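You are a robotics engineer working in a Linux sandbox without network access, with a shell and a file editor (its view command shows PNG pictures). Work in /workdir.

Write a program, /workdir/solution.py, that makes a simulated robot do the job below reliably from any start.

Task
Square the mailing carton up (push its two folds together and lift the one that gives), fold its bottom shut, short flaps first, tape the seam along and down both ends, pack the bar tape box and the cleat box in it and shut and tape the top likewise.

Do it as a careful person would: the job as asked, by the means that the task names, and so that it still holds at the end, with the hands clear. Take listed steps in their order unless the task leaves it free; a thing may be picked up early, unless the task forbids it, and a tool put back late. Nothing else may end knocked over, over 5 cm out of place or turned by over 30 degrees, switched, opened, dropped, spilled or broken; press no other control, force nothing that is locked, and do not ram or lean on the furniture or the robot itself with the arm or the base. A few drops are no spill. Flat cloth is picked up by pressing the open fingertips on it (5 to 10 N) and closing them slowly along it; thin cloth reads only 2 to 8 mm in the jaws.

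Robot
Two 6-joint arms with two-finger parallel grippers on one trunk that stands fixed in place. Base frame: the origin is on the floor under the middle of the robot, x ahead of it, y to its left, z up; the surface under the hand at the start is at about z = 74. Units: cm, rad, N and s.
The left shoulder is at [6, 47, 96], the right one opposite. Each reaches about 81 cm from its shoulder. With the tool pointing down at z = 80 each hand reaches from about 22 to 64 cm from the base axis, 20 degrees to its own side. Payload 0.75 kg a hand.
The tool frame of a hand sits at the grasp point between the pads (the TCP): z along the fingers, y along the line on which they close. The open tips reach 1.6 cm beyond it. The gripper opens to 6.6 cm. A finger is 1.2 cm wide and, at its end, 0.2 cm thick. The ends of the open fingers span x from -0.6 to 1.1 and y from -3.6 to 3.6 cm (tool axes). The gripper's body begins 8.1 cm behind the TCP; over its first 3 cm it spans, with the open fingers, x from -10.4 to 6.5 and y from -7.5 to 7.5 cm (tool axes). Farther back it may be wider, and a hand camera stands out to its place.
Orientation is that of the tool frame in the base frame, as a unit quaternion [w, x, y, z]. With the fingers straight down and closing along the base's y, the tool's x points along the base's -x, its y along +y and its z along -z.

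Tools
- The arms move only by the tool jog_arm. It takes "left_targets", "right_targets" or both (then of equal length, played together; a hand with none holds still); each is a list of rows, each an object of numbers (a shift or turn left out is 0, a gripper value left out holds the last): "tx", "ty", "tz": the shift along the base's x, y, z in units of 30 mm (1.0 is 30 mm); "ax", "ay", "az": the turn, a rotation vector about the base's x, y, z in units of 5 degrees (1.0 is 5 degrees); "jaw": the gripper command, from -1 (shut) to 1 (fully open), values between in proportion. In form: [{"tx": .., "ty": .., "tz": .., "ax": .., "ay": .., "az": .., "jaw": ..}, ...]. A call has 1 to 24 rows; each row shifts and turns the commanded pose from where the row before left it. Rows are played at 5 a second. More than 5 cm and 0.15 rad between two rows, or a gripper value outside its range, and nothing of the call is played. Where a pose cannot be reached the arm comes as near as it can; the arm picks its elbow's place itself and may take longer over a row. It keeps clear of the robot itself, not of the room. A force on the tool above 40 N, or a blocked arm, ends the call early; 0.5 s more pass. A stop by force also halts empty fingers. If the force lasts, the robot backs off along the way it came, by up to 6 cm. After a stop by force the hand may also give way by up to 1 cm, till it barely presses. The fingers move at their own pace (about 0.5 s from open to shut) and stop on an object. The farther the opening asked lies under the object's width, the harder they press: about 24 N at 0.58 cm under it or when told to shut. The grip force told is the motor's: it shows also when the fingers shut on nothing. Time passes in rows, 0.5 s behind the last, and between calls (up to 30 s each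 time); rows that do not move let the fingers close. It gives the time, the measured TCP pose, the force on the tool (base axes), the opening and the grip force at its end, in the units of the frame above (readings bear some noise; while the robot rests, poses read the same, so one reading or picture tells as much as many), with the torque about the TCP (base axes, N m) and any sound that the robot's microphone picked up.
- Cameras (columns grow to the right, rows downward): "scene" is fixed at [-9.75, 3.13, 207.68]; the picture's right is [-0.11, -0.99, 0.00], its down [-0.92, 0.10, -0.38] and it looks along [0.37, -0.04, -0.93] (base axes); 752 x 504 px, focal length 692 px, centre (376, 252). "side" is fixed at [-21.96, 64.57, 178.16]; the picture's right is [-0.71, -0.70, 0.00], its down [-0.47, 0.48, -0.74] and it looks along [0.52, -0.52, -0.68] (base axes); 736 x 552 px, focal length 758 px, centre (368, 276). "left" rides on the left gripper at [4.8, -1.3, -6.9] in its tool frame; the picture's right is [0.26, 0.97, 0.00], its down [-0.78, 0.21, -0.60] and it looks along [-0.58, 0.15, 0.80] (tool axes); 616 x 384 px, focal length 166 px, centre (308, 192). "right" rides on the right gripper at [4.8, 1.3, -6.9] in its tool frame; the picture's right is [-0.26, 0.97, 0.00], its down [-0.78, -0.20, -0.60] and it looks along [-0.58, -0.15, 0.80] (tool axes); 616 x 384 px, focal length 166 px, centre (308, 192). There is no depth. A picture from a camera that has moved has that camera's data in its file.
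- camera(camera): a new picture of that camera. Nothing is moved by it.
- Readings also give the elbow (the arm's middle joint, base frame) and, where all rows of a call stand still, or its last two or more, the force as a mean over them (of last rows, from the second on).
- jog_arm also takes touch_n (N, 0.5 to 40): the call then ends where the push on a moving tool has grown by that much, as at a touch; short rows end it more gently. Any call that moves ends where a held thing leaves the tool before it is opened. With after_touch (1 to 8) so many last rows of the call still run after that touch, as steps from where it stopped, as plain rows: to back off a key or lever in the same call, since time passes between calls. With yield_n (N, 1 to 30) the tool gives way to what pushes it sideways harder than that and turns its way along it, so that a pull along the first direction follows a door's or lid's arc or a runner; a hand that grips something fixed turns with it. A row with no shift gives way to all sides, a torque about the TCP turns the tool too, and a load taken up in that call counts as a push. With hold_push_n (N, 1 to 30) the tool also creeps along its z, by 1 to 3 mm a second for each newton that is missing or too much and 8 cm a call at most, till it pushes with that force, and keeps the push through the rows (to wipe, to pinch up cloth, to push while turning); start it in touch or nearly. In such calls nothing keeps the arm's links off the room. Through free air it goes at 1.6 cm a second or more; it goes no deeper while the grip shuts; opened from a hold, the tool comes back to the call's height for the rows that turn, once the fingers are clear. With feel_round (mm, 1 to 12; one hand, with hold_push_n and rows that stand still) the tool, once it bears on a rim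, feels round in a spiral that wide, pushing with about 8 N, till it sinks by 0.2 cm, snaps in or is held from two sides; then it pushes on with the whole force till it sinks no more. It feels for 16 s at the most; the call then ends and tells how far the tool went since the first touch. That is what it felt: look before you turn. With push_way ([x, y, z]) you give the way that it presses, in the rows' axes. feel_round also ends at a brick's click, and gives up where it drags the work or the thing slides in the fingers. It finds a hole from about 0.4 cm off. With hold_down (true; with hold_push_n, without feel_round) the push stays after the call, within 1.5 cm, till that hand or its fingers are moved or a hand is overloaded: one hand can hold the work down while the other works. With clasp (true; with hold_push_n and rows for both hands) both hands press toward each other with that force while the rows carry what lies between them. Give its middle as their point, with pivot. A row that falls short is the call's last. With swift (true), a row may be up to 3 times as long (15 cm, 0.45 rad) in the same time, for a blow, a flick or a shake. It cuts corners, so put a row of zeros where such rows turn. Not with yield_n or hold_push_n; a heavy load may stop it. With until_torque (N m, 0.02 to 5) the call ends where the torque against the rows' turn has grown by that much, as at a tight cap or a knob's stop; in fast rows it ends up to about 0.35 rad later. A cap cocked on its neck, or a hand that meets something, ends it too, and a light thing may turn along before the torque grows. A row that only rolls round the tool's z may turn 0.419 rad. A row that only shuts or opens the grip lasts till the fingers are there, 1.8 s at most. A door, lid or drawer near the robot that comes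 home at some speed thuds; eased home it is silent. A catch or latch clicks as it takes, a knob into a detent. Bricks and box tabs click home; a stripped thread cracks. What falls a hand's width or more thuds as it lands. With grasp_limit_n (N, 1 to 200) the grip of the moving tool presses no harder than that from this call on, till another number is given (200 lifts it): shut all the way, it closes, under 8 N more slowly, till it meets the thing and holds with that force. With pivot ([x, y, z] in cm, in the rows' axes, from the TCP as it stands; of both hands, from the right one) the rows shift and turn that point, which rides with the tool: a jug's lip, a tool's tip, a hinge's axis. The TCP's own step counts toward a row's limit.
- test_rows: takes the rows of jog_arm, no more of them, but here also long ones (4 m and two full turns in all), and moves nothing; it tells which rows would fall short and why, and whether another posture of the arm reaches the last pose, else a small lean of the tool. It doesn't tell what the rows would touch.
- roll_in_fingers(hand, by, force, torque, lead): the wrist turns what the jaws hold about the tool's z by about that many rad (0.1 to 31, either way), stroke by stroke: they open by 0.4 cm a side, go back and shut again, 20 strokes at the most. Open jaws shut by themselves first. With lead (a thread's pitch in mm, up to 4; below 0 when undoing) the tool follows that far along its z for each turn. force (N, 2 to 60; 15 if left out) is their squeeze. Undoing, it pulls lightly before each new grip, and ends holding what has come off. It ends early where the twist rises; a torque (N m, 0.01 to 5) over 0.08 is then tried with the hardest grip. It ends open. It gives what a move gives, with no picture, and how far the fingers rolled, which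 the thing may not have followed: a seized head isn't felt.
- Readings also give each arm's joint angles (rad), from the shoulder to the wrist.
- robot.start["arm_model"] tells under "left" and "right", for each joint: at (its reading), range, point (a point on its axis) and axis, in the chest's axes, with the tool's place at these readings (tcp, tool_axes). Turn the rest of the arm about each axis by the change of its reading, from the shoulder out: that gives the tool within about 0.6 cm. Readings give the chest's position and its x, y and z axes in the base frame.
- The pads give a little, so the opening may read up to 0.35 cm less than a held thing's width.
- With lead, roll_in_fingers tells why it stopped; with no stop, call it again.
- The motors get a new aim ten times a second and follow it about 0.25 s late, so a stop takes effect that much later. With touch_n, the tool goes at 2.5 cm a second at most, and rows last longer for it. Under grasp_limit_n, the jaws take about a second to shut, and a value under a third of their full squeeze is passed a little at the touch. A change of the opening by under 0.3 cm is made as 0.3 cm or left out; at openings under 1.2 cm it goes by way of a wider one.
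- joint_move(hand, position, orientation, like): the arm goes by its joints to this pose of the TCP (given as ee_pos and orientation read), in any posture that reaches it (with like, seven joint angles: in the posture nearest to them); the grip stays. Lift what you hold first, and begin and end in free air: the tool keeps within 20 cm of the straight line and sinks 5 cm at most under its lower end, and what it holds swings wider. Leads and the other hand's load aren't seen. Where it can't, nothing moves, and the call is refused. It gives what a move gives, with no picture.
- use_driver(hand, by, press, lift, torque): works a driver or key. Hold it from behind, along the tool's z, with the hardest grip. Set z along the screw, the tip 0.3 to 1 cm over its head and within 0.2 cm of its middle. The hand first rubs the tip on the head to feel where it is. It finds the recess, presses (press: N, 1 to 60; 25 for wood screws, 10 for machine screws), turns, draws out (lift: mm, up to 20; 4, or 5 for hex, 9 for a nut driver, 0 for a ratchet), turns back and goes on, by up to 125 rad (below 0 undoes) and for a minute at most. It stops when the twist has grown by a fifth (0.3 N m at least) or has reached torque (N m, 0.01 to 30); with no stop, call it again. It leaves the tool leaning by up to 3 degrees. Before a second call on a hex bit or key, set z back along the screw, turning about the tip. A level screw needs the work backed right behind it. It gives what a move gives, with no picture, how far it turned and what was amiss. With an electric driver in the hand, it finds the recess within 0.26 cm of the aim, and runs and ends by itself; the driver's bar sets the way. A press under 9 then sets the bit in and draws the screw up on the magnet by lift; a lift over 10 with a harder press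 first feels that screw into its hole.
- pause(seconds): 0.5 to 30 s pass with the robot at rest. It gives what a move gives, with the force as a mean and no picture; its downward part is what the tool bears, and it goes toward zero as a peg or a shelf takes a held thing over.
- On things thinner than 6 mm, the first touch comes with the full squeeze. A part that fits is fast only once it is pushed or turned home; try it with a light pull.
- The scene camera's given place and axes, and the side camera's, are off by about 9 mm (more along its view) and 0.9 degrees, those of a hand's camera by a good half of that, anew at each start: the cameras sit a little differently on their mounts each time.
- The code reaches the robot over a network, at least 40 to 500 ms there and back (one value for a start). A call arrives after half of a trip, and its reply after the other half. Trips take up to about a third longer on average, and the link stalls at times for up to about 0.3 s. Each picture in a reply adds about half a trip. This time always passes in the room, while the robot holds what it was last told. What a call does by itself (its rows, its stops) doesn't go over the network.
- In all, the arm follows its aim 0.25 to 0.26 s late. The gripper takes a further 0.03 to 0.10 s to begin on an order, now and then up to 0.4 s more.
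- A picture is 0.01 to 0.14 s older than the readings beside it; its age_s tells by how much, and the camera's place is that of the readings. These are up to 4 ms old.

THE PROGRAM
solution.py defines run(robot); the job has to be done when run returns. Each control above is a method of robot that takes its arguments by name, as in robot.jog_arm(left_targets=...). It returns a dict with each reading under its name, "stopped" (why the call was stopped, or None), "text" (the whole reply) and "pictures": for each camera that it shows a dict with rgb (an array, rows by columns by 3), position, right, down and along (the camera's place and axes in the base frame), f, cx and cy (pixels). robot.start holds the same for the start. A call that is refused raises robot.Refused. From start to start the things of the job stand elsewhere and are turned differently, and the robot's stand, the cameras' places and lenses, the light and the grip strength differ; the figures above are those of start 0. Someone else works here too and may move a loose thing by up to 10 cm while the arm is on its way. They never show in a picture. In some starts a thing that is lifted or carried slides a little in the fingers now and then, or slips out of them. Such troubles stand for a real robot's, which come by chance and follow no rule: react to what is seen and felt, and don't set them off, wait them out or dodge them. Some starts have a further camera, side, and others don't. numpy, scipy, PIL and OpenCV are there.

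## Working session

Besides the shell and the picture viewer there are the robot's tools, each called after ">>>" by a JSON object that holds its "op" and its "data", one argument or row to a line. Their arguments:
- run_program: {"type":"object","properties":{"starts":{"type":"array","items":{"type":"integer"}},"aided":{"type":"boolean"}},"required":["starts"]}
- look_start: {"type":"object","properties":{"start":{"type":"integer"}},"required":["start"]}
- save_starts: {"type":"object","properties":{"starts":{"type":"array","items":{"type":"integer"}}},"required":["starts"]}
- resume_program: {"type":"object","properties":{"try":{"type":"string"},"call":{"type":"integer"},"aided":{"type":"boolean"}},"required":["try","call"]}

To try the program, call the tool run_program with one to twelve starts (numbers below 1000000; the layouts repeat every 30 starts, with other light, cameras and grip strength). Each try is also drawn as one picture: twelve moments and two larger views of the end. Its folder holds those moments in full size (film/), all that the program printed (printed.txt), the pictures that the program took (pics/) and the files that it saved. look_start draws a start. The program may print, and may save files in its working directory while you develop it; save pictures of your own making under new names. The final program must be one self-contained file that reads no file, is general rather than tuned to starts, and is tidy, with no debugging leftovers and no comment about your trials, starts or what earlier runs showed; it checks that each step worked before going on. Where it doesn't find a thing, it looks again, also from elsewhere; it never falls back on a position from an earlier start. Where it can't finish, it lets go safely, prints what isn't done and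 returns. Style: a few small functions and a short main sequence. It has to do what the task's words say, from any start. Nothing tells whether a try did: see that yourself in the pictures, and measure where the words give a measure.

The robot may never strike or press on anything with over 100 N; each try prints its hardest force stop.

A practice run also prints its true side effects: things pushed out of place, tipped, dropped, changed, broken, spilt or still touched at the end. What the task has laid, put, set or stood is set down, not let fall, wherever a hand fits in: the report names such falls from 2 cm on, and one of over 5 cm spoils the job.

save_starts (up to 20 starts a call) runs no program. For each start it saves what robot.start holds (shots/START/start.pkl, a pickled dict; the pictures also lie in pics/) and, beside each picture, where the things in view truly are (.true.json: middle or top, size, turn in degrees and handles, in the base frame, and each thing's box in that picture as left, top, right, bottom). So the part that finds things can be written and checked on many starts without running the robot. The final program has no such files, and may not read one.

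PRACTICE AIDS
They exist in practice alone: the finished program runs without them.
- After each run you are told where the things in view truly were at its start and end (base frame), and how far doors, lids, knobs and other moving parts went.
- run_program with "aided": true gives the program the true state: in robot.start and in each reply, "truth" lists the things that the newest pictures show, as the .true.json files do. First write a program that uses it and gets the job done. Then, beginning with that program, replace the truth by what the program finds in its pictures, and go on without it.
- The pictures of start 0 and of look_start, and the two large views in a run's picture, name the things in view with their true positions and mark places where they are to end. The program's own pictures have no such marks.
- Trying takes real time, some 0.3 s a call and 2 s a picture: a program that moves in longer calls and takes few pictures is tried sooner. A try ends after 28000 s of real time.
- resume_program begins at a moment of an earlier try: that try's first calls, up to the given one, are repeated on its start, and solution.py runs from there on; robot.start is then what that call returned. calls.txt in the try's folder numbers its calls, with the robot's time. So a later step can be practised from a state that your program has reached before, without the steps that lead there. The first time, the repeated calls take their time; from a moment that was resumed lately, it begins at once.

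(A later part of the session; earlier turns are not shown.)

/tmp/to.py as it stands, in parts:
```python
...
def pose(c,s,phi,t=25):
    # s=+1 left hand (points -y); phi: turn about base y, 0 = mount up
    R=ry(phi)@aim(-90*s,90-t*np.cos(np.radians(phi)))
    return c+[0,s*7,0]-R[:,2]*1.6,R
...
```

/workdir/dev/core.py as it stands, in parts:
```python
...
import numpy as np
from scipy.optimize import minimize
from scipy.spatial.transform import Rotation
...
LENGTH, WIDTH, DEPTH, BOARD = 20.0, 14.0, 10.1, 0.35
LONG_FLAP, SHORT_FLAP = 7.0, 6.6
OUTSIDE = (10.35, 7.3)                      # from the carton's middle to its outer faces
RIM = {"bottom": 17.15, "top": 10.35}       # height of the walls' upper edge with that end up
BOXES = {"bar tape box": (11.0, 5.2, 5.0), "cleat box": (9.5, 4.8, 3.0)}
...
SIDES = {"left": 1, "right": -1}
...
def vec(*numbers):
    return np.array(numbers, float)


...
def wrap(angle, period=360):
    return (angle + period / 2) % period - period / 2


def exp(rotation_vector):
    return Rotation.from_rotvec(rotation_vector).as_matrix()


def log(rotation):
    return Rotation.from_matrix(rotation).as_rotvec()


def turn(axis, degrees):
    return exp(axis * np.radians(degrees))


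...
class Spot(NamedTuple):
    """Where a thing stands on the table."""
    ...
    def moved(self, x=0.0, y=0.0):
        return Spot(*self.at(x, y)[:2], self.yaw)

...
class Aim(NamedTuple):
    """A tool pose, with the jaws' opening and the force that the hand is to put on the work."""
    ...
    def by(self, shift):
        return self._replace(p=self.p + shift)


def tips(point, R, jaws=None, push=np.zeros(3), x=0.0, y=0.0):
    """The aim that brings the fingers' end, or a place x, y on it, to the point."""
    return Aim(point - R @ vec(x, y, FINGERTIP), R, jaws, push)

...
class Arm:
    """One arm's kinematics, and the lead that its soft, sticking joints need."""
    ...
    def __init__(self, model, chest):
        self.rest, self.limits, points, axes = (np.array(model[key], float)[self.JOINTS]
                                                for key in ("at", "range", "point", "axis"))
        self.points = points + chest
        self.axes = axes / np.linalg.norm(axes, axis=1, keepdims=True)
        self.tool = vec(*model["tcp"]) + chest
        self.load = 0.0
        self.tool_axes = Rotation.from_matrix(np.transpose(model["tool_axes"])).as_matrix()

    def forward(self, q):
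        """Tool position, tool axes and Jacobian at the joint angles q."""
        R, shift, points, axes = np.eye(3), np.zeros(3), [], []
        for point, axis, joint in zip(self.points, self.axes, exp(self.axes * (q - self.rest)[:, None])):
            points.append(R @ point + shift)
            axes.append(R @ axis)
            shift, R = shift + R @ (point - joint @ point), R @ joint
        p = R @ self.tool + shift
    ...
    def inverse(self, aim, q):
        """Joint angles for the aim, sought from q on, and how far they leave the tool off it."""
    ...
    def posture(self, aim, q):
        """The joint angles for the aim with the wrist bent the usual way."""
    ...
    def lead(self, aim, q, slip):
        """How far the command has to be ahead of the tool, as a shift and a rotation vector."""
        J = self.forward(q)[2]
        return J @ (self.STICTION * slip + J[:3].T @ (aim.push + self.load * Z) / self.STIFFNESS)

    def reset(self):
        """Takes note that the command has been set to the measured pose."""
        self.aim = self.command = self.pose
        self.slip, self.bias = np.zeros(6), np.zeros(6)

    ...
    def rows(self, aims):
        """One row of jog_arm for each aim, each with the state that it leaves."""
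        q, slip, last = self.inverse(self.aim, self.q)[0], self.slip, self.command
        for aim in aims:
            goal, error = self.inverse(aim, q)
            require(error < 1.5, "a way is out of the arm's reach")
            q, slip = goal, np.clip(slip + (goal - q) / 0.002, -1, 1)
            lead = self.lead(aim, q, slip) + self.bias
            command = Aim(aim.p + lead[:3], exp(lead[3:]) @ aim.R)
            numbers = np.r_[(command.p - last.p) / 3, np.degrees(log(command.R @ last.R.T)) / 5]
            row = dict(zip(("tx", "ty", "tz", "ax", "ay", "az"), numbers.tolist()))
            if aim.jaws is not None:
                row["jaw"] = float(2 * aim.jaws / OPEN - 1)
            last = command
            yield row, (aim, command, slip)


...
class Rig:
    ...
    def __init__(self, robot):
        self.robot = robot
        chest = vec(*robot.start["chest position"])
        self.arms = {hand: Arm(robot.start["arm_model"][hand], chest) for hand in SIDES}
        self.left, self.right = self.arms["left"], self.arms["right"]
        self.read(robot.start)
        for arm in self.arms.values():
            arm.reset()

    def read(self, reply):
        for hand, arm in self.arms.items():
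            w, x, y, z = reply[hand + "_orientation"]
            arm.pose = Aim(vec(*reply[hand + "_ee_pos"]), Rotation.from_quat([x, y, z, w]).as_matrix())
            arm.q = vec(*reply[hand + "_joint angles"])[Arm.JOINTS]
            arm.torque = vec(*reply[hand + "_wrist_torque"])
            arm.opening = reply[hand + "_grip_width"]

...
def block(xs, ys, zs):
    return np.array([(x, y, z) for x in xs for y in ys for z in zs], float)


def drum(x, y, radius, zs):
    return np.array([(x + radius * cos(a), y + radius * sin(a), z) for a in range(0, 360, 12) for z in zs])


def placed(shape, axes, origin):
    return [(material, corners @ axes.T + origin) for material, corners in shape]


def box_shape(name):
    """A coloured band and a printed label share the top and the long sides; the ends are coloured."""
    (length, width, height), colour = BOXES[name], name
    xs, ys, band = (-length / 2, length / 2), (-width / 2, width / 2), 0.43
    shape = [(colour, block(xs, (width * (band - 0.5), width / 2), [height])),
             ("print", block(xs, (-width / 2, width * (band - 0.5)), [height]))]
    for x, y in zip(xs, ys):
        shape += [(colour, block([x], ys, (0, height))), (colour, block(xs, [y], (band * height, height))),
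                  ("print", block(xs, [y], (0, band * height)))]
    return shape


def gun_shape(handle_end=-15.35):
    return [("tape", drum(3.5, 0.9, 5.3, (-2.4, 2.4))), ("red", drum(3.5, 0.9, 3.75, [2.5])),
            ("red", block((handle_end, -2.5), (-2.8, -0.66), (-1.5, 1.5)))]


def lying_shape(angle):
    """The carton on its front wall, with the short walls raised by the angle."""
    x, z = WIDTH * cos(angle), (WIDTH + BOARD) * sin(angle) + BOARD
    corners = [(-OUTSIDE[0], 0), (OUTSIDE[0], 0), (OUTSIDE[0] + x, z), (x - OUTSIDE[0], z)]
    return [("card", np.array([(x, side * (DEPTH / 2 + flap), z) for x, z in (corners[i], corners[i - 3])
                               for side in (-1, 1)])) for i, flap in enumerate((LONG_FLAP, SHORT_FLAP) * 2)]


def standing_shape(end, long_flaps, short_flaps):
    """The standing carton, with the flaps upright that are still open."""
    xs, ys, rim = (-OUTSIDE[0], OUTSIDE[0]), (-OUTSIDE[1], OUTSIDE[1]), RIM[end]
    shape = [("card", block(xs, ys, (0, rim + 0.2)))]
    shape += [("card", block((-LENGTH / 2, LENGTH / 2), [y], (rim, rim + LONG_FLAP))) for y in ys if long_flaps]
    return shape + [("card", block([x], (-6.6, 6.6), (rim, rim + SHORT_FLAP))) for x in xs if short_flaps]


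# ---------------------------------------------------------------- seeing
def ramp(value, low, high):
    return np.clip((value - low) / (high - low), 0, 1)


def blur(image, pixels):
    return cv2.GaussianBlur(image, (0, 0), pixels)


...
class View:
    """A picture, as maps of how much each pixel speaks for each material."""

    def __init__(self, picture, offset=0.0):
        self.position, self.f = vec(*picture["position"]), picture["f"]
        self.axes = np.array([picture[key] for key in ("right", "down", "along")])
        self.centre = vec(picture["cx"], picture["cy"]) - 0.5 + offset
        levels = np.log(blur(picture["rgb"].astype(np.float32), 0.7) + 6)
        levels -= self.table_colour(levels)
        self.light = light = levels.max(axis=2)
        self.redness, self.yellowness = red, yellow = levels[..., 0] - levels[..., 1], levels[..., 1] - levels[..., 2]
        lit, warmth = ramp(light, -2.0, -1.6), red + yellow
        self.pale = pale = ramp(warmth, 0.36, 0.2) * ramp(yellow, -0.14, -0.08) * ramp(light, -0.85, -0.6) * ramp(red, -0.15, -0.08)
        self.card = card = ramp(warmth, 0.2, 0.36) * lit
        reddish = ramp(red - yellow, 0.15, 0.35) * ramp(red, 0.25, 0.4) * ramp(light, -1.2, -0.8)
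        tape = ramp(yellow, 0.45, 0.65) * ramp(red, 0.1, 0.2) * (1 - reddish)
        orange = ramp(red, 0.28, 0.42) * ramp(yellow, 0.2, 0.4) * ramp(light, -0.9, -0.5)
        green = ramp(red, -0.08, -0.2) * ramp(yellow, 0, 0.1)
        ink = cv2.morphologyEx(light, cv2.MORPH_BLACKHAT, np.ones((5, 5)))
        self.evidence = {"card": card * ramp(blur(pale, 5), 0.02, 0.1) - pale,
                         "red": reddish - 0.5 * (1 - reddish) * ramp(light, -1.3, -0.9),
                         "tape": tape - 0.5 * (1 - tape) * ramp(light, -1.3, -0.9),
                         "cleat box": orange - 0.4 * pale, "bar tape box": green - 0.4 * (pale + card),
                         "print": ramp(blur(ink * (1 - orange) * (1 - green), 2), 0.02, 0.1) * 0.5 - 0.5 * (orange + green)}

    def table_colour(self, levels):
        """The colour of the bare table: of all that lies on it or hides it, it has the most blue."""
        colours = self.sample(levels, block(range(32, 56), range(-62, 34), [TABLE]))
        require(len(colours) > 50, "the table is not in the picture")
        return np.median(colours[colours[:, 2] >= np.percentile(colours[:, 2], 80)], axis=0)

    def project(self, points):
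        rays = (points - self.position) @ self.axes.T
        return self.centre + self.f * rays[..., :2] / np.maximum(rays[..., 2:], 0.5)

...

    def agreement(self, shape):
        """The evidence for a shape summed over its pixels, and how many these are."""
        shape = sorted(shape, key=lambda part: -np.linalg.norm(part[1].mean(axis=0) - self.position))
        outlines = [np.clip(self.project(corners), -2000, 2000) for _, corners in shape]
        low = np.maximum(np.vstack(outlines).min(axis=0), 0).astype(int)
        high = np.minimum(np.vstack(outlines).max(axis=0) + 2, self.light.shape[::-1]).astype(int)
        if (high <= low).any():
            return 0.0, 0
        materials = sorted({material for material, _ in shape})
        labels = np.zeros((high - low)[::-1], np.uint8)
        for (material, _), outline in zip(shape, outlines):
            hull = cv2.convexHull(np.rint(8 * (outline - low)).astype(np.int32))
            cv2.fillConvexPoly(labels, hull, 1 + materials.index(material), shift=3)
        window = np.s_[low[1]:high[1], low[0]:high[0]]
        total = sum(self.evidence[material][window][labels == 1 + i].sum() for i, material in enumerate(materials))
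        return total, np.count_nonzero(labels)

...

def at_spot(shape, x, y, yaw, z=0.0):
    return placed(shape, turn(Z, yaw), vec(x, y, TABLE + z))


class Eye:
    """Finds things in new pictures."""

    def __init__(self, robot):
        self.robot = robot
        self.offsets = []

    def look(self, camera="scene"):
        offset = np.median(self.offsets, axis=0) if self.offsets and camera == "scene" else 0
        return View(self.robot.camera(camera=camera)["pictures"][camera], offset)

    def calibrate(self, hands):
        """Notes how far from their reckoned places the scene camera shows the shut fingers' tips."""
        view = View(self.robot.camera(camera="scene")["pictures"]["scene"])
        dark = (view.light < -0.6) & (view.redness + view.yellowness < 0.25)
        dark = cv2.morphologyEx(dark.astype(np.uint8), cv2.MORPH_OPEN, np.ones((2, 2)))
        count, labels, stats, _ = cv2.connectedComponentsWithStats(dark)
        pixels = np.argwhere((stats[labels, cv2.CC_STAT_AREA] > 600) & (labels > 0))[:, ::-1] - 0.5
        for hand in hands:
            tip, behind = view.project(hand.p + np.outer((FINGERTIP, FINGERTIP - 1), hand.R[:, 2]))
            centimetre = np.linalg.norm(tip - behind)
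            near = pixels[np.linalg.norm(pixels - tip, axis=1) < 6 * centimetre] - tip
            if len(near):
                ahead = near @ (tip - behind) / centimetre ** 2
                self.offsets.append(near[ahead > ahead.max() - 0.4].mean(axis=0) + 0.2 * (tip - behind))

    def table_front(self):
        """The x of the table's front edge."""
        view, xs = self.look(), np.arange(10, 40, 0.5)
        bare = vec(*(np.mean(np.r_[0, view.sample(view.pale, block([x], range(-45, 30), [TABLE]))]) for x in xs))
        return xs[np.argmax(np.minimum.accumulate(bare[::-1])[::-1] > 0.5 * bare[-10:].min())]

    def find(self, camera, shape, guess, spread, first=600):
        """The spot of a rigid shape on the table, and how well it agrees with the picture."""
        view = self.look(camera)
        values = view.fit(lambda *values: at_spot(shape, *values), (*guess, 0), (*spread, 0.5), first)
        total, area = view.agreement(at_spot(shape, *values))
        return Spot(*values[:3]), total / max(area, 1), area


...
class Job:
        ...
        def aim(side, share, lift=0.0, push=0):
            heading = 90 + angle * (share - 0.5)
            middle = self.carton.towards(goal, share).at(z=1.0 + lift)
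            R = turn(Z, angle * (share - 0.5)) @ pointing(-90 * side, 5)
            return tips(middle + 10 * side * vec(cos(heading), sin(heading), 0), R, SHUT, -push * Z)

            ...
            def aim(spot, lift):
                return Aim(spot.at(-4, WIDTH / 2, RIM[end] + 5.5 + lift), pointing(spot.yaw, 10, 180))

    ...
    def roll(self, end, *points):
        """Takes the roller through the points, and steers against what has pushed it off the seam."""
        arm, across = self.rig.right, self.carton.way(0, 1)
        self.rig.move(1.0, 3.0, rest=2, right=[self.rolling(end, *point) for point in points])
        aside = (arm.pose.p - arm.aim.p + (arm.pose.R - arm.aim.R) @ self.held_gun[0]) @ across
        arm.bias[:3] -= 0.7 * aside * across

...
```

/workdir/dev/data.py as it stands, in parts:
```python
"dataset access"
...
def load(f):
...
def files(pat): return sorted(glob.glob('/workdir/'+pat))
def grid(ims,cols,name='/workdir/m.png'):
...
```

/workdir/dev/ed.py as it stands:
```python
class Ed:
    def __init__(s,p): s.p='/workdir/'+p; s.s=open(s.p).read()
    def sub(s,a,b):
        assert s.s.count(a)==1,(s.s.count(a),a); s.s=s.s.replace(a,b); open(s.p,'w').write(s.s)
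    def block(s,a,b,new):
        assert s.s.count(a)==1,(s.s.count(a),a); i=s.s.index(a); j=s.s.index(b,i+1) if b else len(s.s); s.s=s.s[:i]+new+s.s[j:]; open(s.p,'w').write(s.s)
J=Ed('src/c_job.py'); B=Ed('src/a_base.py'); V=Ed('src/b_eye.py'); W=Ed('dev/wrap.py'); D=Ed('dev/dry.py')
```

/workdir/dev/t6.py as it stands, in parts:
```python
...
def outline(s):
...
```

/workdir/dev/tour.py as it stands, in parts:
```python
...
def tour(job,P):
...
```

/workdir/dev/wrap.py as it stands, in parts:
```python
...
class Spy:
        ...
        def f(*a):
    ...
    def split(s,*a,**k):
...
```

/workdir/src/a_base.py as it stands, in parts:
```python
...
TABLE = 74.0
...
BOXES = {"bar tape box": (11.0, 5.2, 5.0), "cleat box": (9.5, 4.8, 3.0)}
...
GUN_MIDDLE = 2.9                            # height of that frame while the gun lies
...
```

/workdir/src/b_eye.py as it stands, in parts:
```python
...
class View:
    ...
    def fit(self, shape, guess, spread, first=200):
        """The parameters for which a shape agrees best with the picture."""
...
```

```bash
cd /workdir; PYTHONPATH=dev python3 - <<'E'
from ed import *
B.sub("from scipy.optimize import minimize","from scipy.optimize import least_squares")
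B.sub('''        self.load = 0.0
        self.tool_axes = Rotation.from_matrix(np.transpose(model["tool_axes"])).as_matrix()
''','''        self.tool_axes = Rotation.from_matrix(np.transpose(model["tool_axes"])).as_matrix()
        self.load = 0.0
        self.offsets = np.zeros(6)      # true joint angles less the read ones

    def read(self, reading, q):
        self.reading, self.q = reading, q + self.offsets
        self.jacobian = self.forward(self.q)[2]
        self.pose = reading.twisted(self.jacobian @ self.offsets)
''')
B.sub('''        return self._replace(p=self.p + shift)
''','''        return self._replace(p=self.p + shift)

    def twisted(self, twist):
        """The pose after a shift and a rotation vector, given as six numbers."""
        return Aim(self.p + twist[:3], exp(twist[3:]) @ self.R)
''')
B.sub("return J @ (self.STICTION * slip + J[:3].T @ (aim.push + self.load * Z) / self.STIFFNESS)","return J @ (self.STICTION * slip + J[:3].T @ (aim.push + self.load * Z) / self.STIFFNESS - self.offsets)")
B.sub("        self.aim = self.command = self.pose\n","        self.aim, self.command = self.pose, self.reading\n")
B.sub('''            lead = self.lead(aim, q, slip) + self.bias
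            command = Aim(aim.p + lead[:3], exp(lead[3:]) @ aim.R)
''','''            command = aim.twisted(self.lead(aim, q, slip) + self.bias)
''')
B.sub('''            arm.pose = Aim(vec(*reply[hand + "_ee_pos"]), Rotation.from_quat([x, y, z, w]).as_matrix())
            arm.q = vec(*reply[hand + "_joint angles"])[Arm.JOINTS]
''','''            arm.read(Aim(vec(*reply[hand + "_ee_pos"]), Rotation.from_quat([x, y, z, w]).as_matrix()),
                     vec(*reply[hand + "_joint angles"])[Arm.JOINTS])
''')
V.block("def lying_shape(","def standing_shape(",'''def lying_shape(angle):
    """The carton on its front wall, with the short walls raised by the angle and all flaps straight out."""
    shape, corner = [], vec(-LENGTH / 2, 0, BOARD)
    for slope, length, reach in zip((0, angle, 180, 180 + angle), (LENGTH, WIDTH) * 2, FLAP_REACH * 2):
        axes = turn(Y, -slope)
        shape += placed([("card", block((inset, length - inset), (-depth, depth), (-BOARD, 0)))
                         for inset, depth in ((-0.08, DEPTH / 2), (0.3, reach))], axes, corner)
        corner = corner + length * axes[:, 0]
    return shape


def flat_shape():
    return placed(lying_shape(2), np.eye(3), -WIDTH / 2 * X)


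''')
B.sub('''LONG_FLAP, SHORT_FLAP = 7.0, 6.6
''','''LONG_FLAP, SHORT_FLAP = 7.0, 6.6
FLAP_REACH = (12.2, 11.8)                   # from the middle of a long and a short wall to the ends of its flaps
''')
V.block("    def __init__(self, picture, offset=0.0):","        levels -= self",'''    def __init__(self, picture, arm, errors):
        self.f, self.centre = picture["f"], vec(picture["cx"], picture["cy"]) - 0.5
        self.given = vec(*picture["position"]), np.array([picture[key] for key in ("right", "down", "along")])
        self.hand = (arm.reading.p, arm.jacobian) if arm else (np.zeros(3), np.zeros((6, 6)))
        self.correct(errors)
        self.rgb = picture["rgb"].astype(np.float32)
        levels = np.log(blur(self.rgb, 0.7) + 6)
''')
V.sub('''    def table_colour(''','''    def correct(self, errors):
        """Sets the camera off its given place by the errors of its mount (shift, turn) and of its arm's joints."""
        (position, axes), (tool, jacobian) = self.given, self.hand
        shift, spin = np.split(jacobian @ errors[6:], 2)
        self.position = tool + shift + exp(spin) @ (position + errors[:3] @ axes - tool)
        self.axes = exp(-errors[3:6]) @ axes @ exp(-spin)

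    def table_colour(''')
V.sub('''    def agreement(''','''    def card_edges(self):
        """Where card meets the bare table, to a fraction of a pixel."""
        blue, square = blur(self.rgb[..., 2], 0.5), np.ones((5, 5))
        high, low = cv2.dilate(blue, square), cv2.erode(blue, square)
        near = (cv2.dilate(self.pale, square) > 0.9) & (cv2.dilate(self.card, np.ones((7, 7))) > 0.9) & (low < 0.7 * high)
        level, found = blue - (high + low) / 2, []
        for step in ((1, 0), (0, 1)):
            onward = np.roll(level, np.negative(step), (1, 0))
            crossing = near & (level * onward < 0) & (np.abs(level - onward) > 0.2 * (high - low))
            found.append(np.argwhere(crossing)[:, ::-1] + np.outer(level[crossing] / (level - onward)[crossing], step))
        return np.vstack(found)

    def outside(self, shape, pixels):
        """How far the pixels lie outside the shape's outline."""
        distances = []
        for _, corners in shape:
            hull = cv2.convexHull(self.project(corners).astype(np.float32), returnPoints=False)[:, 0]
            hull = self.project(corners[hull])
            normals = (np.roll(hull, -1, axis=0) - hull)[:, ::-1] * (1, -1)
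            normals /= np.linalg.norm(normals, axis=1, keepdims=True) + 1e-9
            distances.append((pixels @ normals.T - (hull * normals).sum(axis=1)).max(axis=1))
        return np.min(distances, axis=0)

    def agreement(''')
V.block("class Eye:","    def table_front(",'''class Eye:
    """Finds things in new pictures."""
    CAMERAS = ("scene", "left", "right")
    HAND_SCATTER = np.r_[[0.35] * 3, np.radians([0.35, 0.35, 0.35, 1, 0.3, 0.3, 2.2, 1.5, 1.5])]
    SCENE_SCATTER = np.r_[0.6, 0.6, 1.2, np.radians([0.7] * 9)]

    def __init__(self, robot, arms):
        self.robot, self.arms = robot, arms
        self.errors = {camera: np.zeros(12) for camera in self.CAMERAS}

    def look(self, camera="scene"):
        return View(self.robot.camera(camera=camera)["pictures"][camera], self.arms.get(camera), self.errors[camera])

    def calibrate(self, views, flat):
        """Finds the errors of cameras and joints with which all views show the flat carton at one spot."""
        scatter = np.r_[self.SCENE_SCATTER, self.HAND_SCATTER, self.HAND_SCATTER, 3, 3, 5]
        edges, values, shape = [view.card_edges() for _, view in views], np.zeros(len(scatter)), flat_shape()

        def gaps(values, edges):
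            self.errors = dict(zip(self.CAMERAS, np.split((values * scatter)[:-3], 3)))
            carton = at_spot(shape, *(flat + (values * scatter)[-3:]))
            for (camera, view), pixels in zip(views, edges):
                view.correct(self.errors[camera])
                yield view.outside(carton, pixels) + 0.2

        def misfit(values, edges, tolerance):
            ratio = np.concatenate(list(gaps(values, edges))) / tolerance
            return np.r_[0.4 * np.sign(ratio) * np.sqrt(np.log1p(ratio ** 2)), values]

        for tolerance in (12, 6, 3, 1.5, 0.8, 0.6):
            near = [pixels[np.abs(gap) < 3 * tolerance + 1] for pixels, gap in zip(edges, gaps(values, edges))]
            near = [pixels[::1 + len(pixels) // 200] for pixels in near]
            values = least_squares(misfit, values, max_nfev=5, args=(near, tolerance)).x
        self.debug = [np.count_nonzero(np.abs(gap) < 0.8) for gap in gaps(values, edges)], (values * scatter)[-3:]
        for hand, arm in self.arms.items():
            arm.offsets = self.errors[hand][6:]

''')
E
dev/build; cat > dev/ev.py <<'E'
"offline evaluation helpers"
from data import *
import core,time,os
from core import *
np.set_printoptions(precision=2,suppress=True,linewidth=200)
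class Fake:
    def __init__(s,p): s.p=p; s.Refused=Exception
    def camera(s,camera): return {'pictures':{camera:s.p}}
def overlay(p,v,shape,size=300,text='',pad=25,color=(0,0,255)):
    P=np.clip(np.vstack([v.project(c) for _,c in shape]),0,p['rgb'].shape[1::-1]); lo,hi=P.min(0)-pad,P.max(0)+pad; c=(lo+hi)/2; k=size/max(hi-lo); M=np.array([[k,0,size/2-k*c[0]],[0,k,size/2-k*c[1]]])
    im=cv2.warpAffine(p['rgb'],M,(size,size),flags=cv2.INTER_CUBIC)
    for _,q in shape: cv2.polylines(im,[cv2.convexHull(np.rint(8*(np.clip(v.project(q),-999,1999)@M[:,:2].T+M[:,2])).astype(np.int32))],True,color,1,cv2.LINE_AA,3)
    cv2.putText(im,text,(2,12),0,.42,(255,0,255),1); return im
def spot(t): return Spot(*t['centre'][:2],t['yaw'])
def err(a,b,period=360): return np.r_[a[0]-b[0],a[1]-b[1],wrap(a[2]-b[2],period)]
def number(f): return int(f.split('start')[-1].split('/')[0]) if '_start' in f else int(f.split('shots/')[-1].split('/')[0])
def arms(n):
    s=pickle.load(open(f'/workdir/shots/{n%30}/start.pkl','rb')); return {h:Arm(s['arm_model'][h],vec(*s['chest position'])) for h in SIDES}
def eye_for(f,calibrated=True):
    "an Eye that shows this picture"
    n=number(f); p,T,d=load(f); e=Eye(Fake(p),arms(n)); c=f'/workdir/cal/{n}.pkl'
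    e.calibrated=calibrated and os.path.exists(c)
    if e.calibrated: e.errors=pickle.load(open(c,'rb'))
    for h,a in e.arms.items():
        a.offsets=e.errors[h][6:]
        if 'readings' in d: a.read(Aim(*d['readings'][h][:2]),d['readings'][h][2])
        elif 'q' in d: a.read(Aim(*d['pose']),d['q'])
        elif 'poses' in d or 'pose' in d:
            r=Aim(*(d['poses'][h] if 'poses' in d else d['pose']))
            try: a.read(r,a.posture(r,a.rest))
            except Trouble: a.read(r,a.inverse(r,a.rest)[0])
        elif 'start' in d:
            s=d['start']; w,x,y,z=s[h+'_orientation']; a.read(Aim(vec(*s[h+'_ee_pos']),Rotation.from_quat([x,y,z,w]).as_matrix()),vec(*s[h+'_joint angles'])[Arm.JOINTS])
    return e,p,T,d
def view(f,calibrated=True):
    e,p,T,d=eye_for(f,calibrated); return e.look(d['name']),p,T,d
E
mkdir -p cal; cat > dev/t2.py <<'E'
from ev import *
for n in (20,13,9):
    fs=files(f'runs/103_start{n}/t_*.png')+files(f'runs/103_start{n}/*survey_scene.png'); V=[view(f,False) for f in fs]
    e=Eye(None,arms(n)); t=time.time(); e.calibrate([(d['name'],v) for v,p,T,d in V],spot(V[-1][2]['mailing carton']).moved(7))
    print(n,'%.0f s'%(time.time()-t),e.debug)
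    for k,x in e.errors.items(): print('  ',k,x[:3],np.degrees(x[3:]))
    pickle.dump(e.errors,open(f'cal/{n}.pkl','wb'))
E
python3 dev/t2.py
```

```text
20 13 s ([np.int64(597), np.int64(488), np.int64(417), np.int64(492), np.int64(392), np.int64(539), np.int64(549), np.int64(534), np.int64(480), np.int64(561), np.int64(438), np.int64(487), np.int64(473), np.int64(462), np.int64(460), np.int64(441), np.int64(357), np.int64(477), np.int64(884)], array([-0.38, -0.34, -0.47]))
   scene [ 0.77 -0.24  2.2 ] [-0.58  0.86  0.85 -0.   -0.   -0.    0.    0.    0.  ]
   left [ 0.52 -0.02  0.09] [ 0.33 -0.25 -0.12  1.23  0.13 -0.14 -1.65 -1.24 -1.54]
   right [ 0.14  0.51 -0.41] [ 0.07  0.37  0.23 -1.73  0.32 -0.27  2.98  2.57  0.46]
13 13 s ([np.int64(557), np.int64(634), np.int64(571), np.int64(571), np.int64(520), np.int64(666), np.int64(678), np.int64(486), np.int64(482), np.int64(477), np.int64(469), np.int64(474), np.int64(526), np.int64(392), np.int64(581), np.int64(524), np.int64(643), np.int64(524), np.int64(718)], array([0.43, 0.17, 0.47]))
   scene [ 0.12 -0.06 -1.1 ] [ 0.66 -0.03  0.55  0.   -0.    0.   -0.    0.    0.  ]
   left [-0.27  0.22 -0.28] [-0.26  0.2   0.12  0.65  0.26  0.02 -2.95 -0.25  0.83]
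   right [-0.35 -0.31 -0.02] [ 0.1  -0.57 -0.5   0.95 -0.06  0.01 -1.7  -1.7  -1.65]
9 12 s ([np.int64(399), np.int64(491), np.int64(364), np.int64(500), np.int64(460), np.int64(406), np.int64(509), np.int64(520), np.int64(430), np.int64(491), np.int64(404), np.int64(438), np.int64(387), np.int64(466), np.int64(417), np.int64(325), np.int64(442), np.int64(400), np.int64(820)], array([0.18, 0.42, 0.46]))
   scene [-0.01 -0.05 -0.74] [-0.7   0.33 -0.69 -0.    0.    0.   -0.   -0.    0.  ]
   left [-0.2  -0.18 -0.53] [ 0.13  0.05 -0.06 -0.63  0.16  0.06  0.77  0.39  1.23]
   right [-0.03  0.21 -0.53] [-0.67 -0.01  0.06 -0.67 -0.4   0.1   3.4  -0.79  1.24]
```

```bash
cd /workdir; cat > dev/t3.py <<'E'
from ev import *
for n in (20,13,9):
    rows=[r for r in pickle.load(open(f'runs/103_start{n}/tour.pkl','rb')) if r['box']][:32]
    a=arms(n)['left']; a.offsets=pickle.load(open(f'cal/{n}.pkl','rb'))['left'][6:]; M=[];b=[]
    for k,r in enumerate(rows):
        a.read(Aim(*r['pose']),r['q']); d=r['box']['centre']-a.pose.p
        if n==20: M.append(np.c_[np.eye(3),a.pose.R]); b.append(d)
        else: M.append(np.r_[a.pose.R[:,1],1][None]); b.append([d@a.pose.R[:,1]])
    M=np.vstack(M); b=np.concatenate(b); x=np.linalg.lstsq(M,b,rcond=None)[0]; print(n,'true-est world shift, in tool',x,'rms',(M@x-b).std())
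    T=load(files(f'runs/103_start{n}/*survey_scene.png')[0])[1]; print(spot(T['mailing carton']),spot(load(f'runs/103_start{n}/t_right_09.png')[2]['all']['mailing carton']))
E
python3 dev/t3.py
```

```text
20 true-est world shift, in tool [ 0.1   0.22  0.1  -0.21  0.1   1.56] rms 0.10290637602528872
Spot(x=45.1, y=-18.7, yaw=-74.0) Spot(x=45.1, y=-18.7, yaw=-74.0)
13 true-est world shift, in tool [-0.28 -0.28  0.11 -0.01] rms 0.05864062241198254
Spot(x=51.6, y=-18.6, yaw=-109.0) Spot(x=51.6, y=-18.6, yaw=-109.0)
9 true-est world shift, in tool [-0.1  -0.17  0.17 -0.01] rms 0.06388412275878615
Spot(x=43.7, y=-9.6, yaw=-48.0) Spot(x=43.7, y=-9.6, yaw=-48.0)
```

```bash
cd /workdir; cat > dev/t3.py <<'E'
from ev import *
ims=[]
SH={9:(0.18,0.42),13:(.43,.17),20:(-.38,-.34)}
for f in files('runs/103_start20/t_right_0[2357].png')+files('runs/103_start20/t_left_0[14].png')+files('runs/09[5-6]_start9/*_gun.png')[:3]:
    v,p,T,d=view(f); g=spot(T['red tape gun']); s=SH[number(f)]
    ims.append(overlay(p,v,at_spot(gun_shape(),g.x+s[0],g.y+s[1],g.yaw,GUN_MIDDLE),420,f[-24:]))
grid(ims,3)
E
python3 dev/t3.py
```

```text
(no output)
```

View /workdir/m.png

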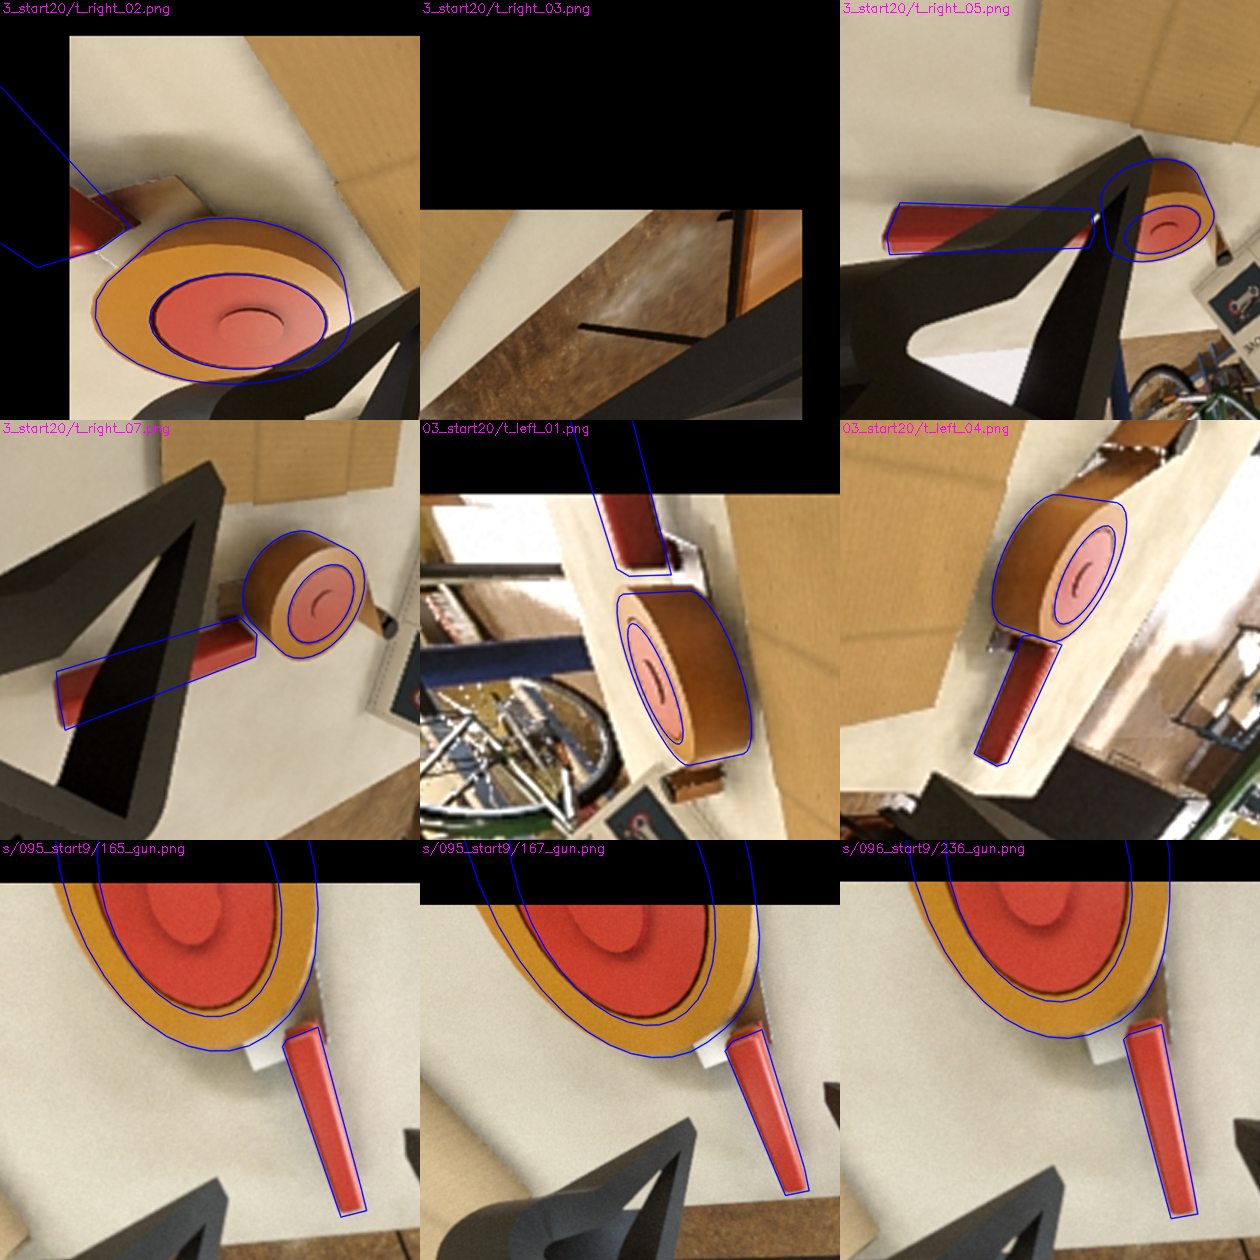

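```bash
cd /workdir; ls runs/*/*.png | grep -v "film\|/w[0-9]\|/t_" | sed 's/runs\/[0-9]*_//; s/\/[0-9]*_/ /' | sort | uniq -c | awk '{a[$3]=a[$3]" "$2":"$1} END{for(k in a) print k,a[k]}' | grep -i "box\|gun\|flat\|lying\|standing\|shut\|survey" | sed 's/start//g' | cut -c1-200; python3 - <<'E'
import json,glob
for n in range(30):
    T={t['name']:t for f in glob.glob(f'/workdir/shots/{n}/pics/*.true.json') for t in json.load(open(f))['things']}
    S={t['name'] for t in json.load(open(f'/workdir/shots/{n}/pics/000_scene.true.json'))['things']}
    print(n,*[f"{k[:3]}{'' if k in S else '*'}({T[k]['centre'][0]:.0f},{T[k]['centre'][1]:.0f},{T[k]['yaw']:.0f})" if k in T else '-' for k in('bar tape box','cleat box','red tape gun','mailing carton')],end=' | ' if n%2==0 else '\n')
E
```

```text
shut.png  1:14 2:3 9:18
standing.png  1:17 13:1 2:4 9:11
held_gun.png  1:18
survey.png  1:1
lying.png  1:5 13:6 2:1 20:2 5:21 9:11
survey_scene.png  0:1 13:3 2:1 20:2 5:3 9:3
held_gun_side.png  2:2
held_gun_scene.png  1:5 2:2 9:22
box.png  0:6 1:18 13:14 2:6 20:8 5:12 9:18
held_gun_left.png  1:5 2:2
survey_side.png  0:1 13:3 2:1 20:2 5:3 9:3
flat.png  0:8 1:14 13:8 2:8 20:4 5:4 9:11
gun.png  1:14 2:3 9:11
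held_gun_right.png  1:5 2:2 9:22
0 bar(52,17,-90) cle(37,11,-38) red(47,-50,15) mai(41,-17,-82) | 1 bar(57,7,-90) cle(42,5,-46) red(54,-53,15) mai(45,-16,-55)
2 bar(52,12,-90) cle(43,13,-97) red(47,-58,26) mai(49,-20,-132) | 3 bar(52,12,-90) cle(41,14,94) red(48,-50,16) -
4 bar(52,12,-90) cle(39,15,95) red(48,-50,17) mai(39,-11,-80) | 5 bar(52,12,-90) cle(43,14,-81) - mai(48,-11,-92)
6 bar(52,12,-90) cle(38,7,5) red(46,-53,10) - | 7 bar(52,12,-90) cle(40,18,3) - mai(39,-7,-78)
8 bar(47,7,-90) cle(34,11,91) - mai(37,-8,-95) | 9 bar(52,12,-90) cle(42,11,-82) red(46,-50,11) mai(44,-10,-48)
10 bar(57,7,-90) cle(47,4,27) red(50,-54,12) - | 11 bar(57,7,-90) cle(45,5,-107) red(49,-58,10) mai(55,-21,-108)
12 bar(52,12,-90) cle(36,13,-4) - mai(45,-13,-119) | 13 bar(57,7,-90) cle(43,6,169) red(52,-57,11) mai(52,-19,-109)
14 bar(57,7,-90) cle(46,3,75) - mai(46,-16,-69) | 15 bar(57,17,-90) cle(43,14,-179) - mai(46,-4,-102)
16 bar(57,2,-90) cle(47,8,110) red(50,-60,10) mai(47,-25,-95) | 17 bar(52,12,-90) cle(42,9,-103) - mai(51,-11,-100)
18 bar(57,7,-90) cle(42,11,23) red(51,-52,7) mai(51,-17,-89) | 19 bar(57,7,-90) cle(45,8,-93) - mai(44,-12,-91)
20 bar(57,7,-90) cle(45,10,6) red(51,-52,14) mai(45,-19,-74) | 21 bar(42,12,-90) cle(31,18,-67) red(33,-49,8) mai(35,-16,-84)
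22 bar(52,2,-90) cle(41,6,-105) red(45,-61,14) - | 23 bar(52,12,-90) cle(38,9,-41) - mai(40,-17,-15)
24 bar(52,17,-90) cle(42,23,11) - mai(45,-9,-71) | 25 bar(57,17,-90) cle(46,15,-66) - mai(49,-17,-57)
26 bar(52,12,-90) cle(37,12,-111) red(46,-53,10) mai(41,-19,-84) | 27 bar(52,7,-90) cle(39,6,109) red(48,-57,19) mai(44,-13,-71)
28 bar(52,12,-90) cle(39,17,-127) red(49,-53,13) mai(46,-21,-82) | 29 bar(57,7,-90) cle(44,7,33) red(54,-52,1) -
```

```bash
cd /workdir; PYTHONPATH=dev python3 - <<'E'
from ed import *
V.block("    def find(",None,'''    def thing(self, name, camera, guess, spread):
        """The spot of a box or the gun, or None if the picture does not show it near the guess."""
        view, shape = self.look(camera), SHAPES[name]
        spot = Spot(*view.fit(lambda *spot: at_spot(shape, *spot), guess, spread, 2400))
        total, area = view.agreement(at_spot(shape, *spot))
        self.debug = view, at_spot(shape, *spot), total / max(area, 1), area
        return spot
''')
V.sub('''def at_spot(shape, x, y, yaw, z=0.0):
    return placed(shape, turn(Z, yaw), vec(x, y, TABLE + z))


''','')
V.sub('''def box_shape(''','''def at_spot(shape, x, y, yaw):
    return placed(shape, turn(Z, yaw), vec(x, y, TABLE))


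def box_shape(''')
V.block("def gun_shape(","def lying_shape(",'''GUN = [("tape", drum(3.5, 0.9, 5.3, (-2.4, 2.4))), ("red", drum(3.5, 0.9, 3.75, [2.5])),
       ("red", block((-15.35, -2.4), (-2.8, -0.66), (-1.5, 1.5)))]
SHAPES = {"tape gun": placed(GUN, np.eye(3), GUN_MIDDLE * Z), **{name: box_shape(name) for name in BOXES}}


''')
E
dev/build; cat > dev/t3.py <<'E'
from ev import *
ims=[]
for n in range(30):
    f=f'/workdir/shots/{n}/pics/000_scene.png'; e,p,T,d=eye_for(f)
    for name in BOXES:
        t=time.time(); s=e.thing(name,'scene',Spot(45,12,0),(18,18,180)); v,sh,q,a=e.debug; er=err(s,spot(T[name]))
        ims.append(overlay(p,v,sh,150,'%d %.2f %.0f'%(n,q,er[2]),8))
        if np.hypot(*er[:2])>3 or abs(wrap(er[2],180))>5: print(n,name,er,q,a,'%.1fs'%(time.time()-t))
grid(ims,10)
E
time python3 dev/t3.py
```

```text
6 bar tape box [ 1.44 -2.98 -2.26] 0.4759487913592046 2109 1.5s
12 cleat box [   5.83  -11.46 -156.54] 0.12515370823001315 2615 1.4s
24 bar tape box [  1.61   0.46 173.86] 0.3151846853289038 2267 1.5s
24 cleat box [   2.96  -16.35 -151.93] 0.14950100738223238 1616 1.5s
real	1m30.278s
user	1m30.026s
sys	0m0.151s
```

View /workdir/m.png

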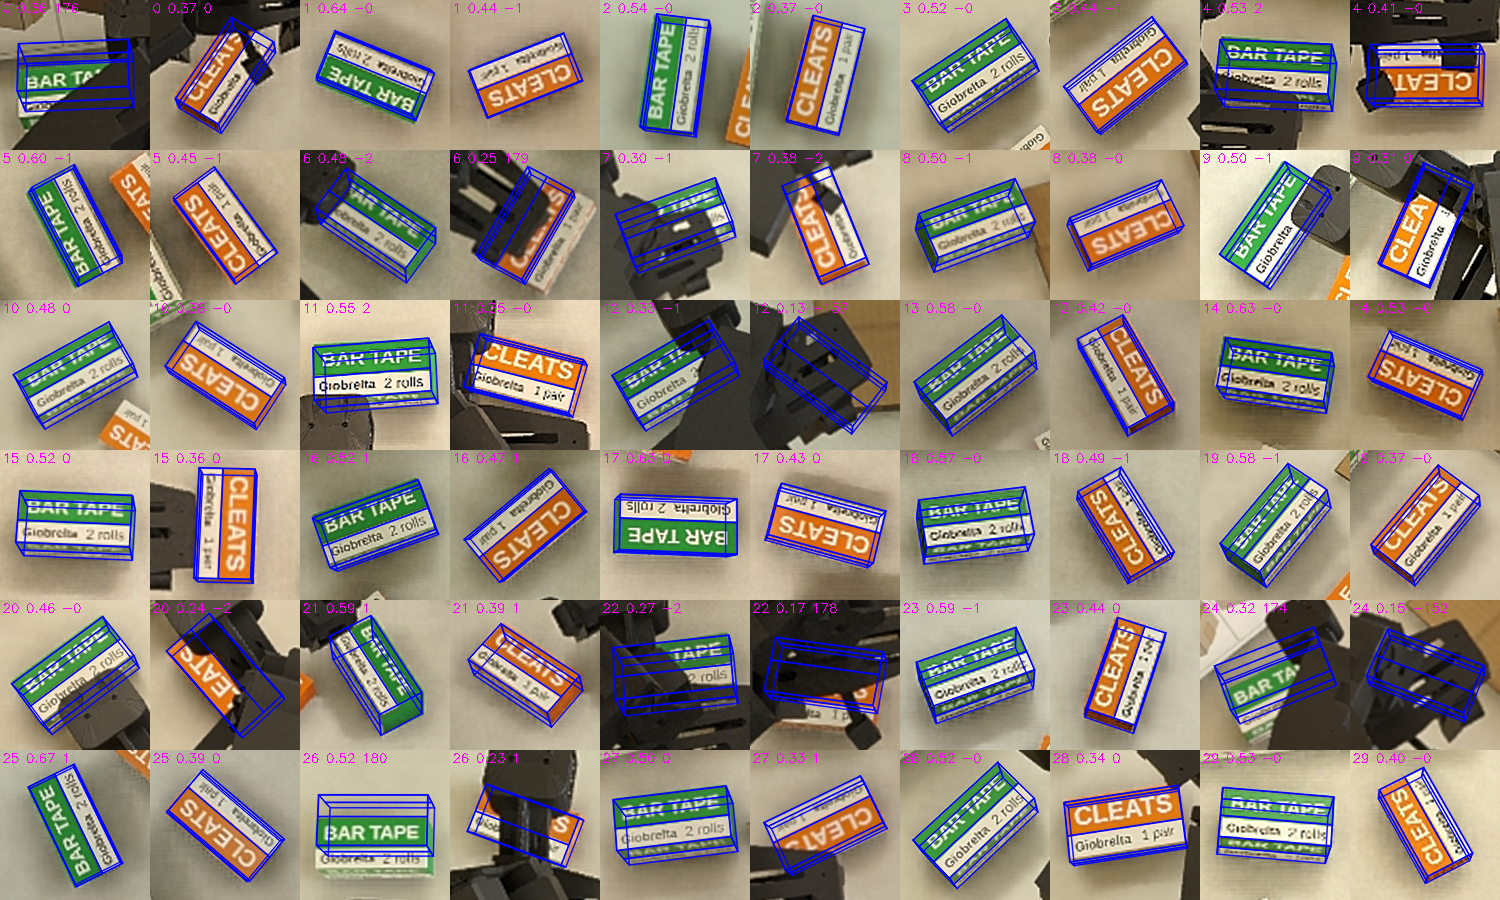

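```bash
cd /workdir; PYTHONPATH=dev python3 - <<'E'
from ed import *
V.block("    def thing(",None,'''    def thing(self, name, camera, guess, reach):
        """The spot of a box or the gun, or None if the picture does not show it within reach of the guess."""
        view, shape = self.look(camera), SHAPES[name]
        spots = [view.fit(lambda *spot: at_spot(shape, *spot), vec(*guess) + half_turn * Z, (reach, reach, 90), 1000)
                 for half_turn in (0, 180)]
        total, area, spot = max(view.agreement(at_spot(shape, *spot)) + (Spot(*spot),) for spot in spots)
        self.debug = view, at_spot(shape, *spot), total / max(area, 1), area
        return spot
''')
V.sub('''        ink = cv2.morphologyEx(light, cv2.MORPH_BLACKHAT, np.ones((5, 5)))
''','''        paper = cv2.morphologyEx(light, cv2.MORPH_CLOSE, np.ones((5, 5)))
        ink = (paper - light) * ramp(paper, -0.9, -0.6)
''')
E
dev/build; cat > dev/t3.py <<'E'
from ev import *
ims=[]; SH={9:(0.18,0.42,0),13:(.43,.17,0),20:(-.38,-.34,0)}; rng=np.random.default_rng(0)
for f in files('runs/09[35]_start9/*_box.png')[:10]+files('runs/093_start13/*_box.png')+files('runs/*_start20/*_box.png'):
    e,p,T,d=eye_for(f); name=d['args'][0]
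    if name not in T: continue
    g=spot(T[name]); t=time.time(); s=e.thing(name,'left',g.moved(*rng.uniform(-6,6,2)),12); v,sh,q,a=e.debug; er=err(s,g)-SH[number(f)]
    ims.append(overlay(p,v,sh,250,'%.2f %s'%(q,np.round(er,1)),20))
print(time.time()-t); grid(ims,6)
E
time python3 dev/t3.py
```

```text
1.4943013191223145
real	0m28.546s
user	0m28.215s
sys	0m0.114s
```

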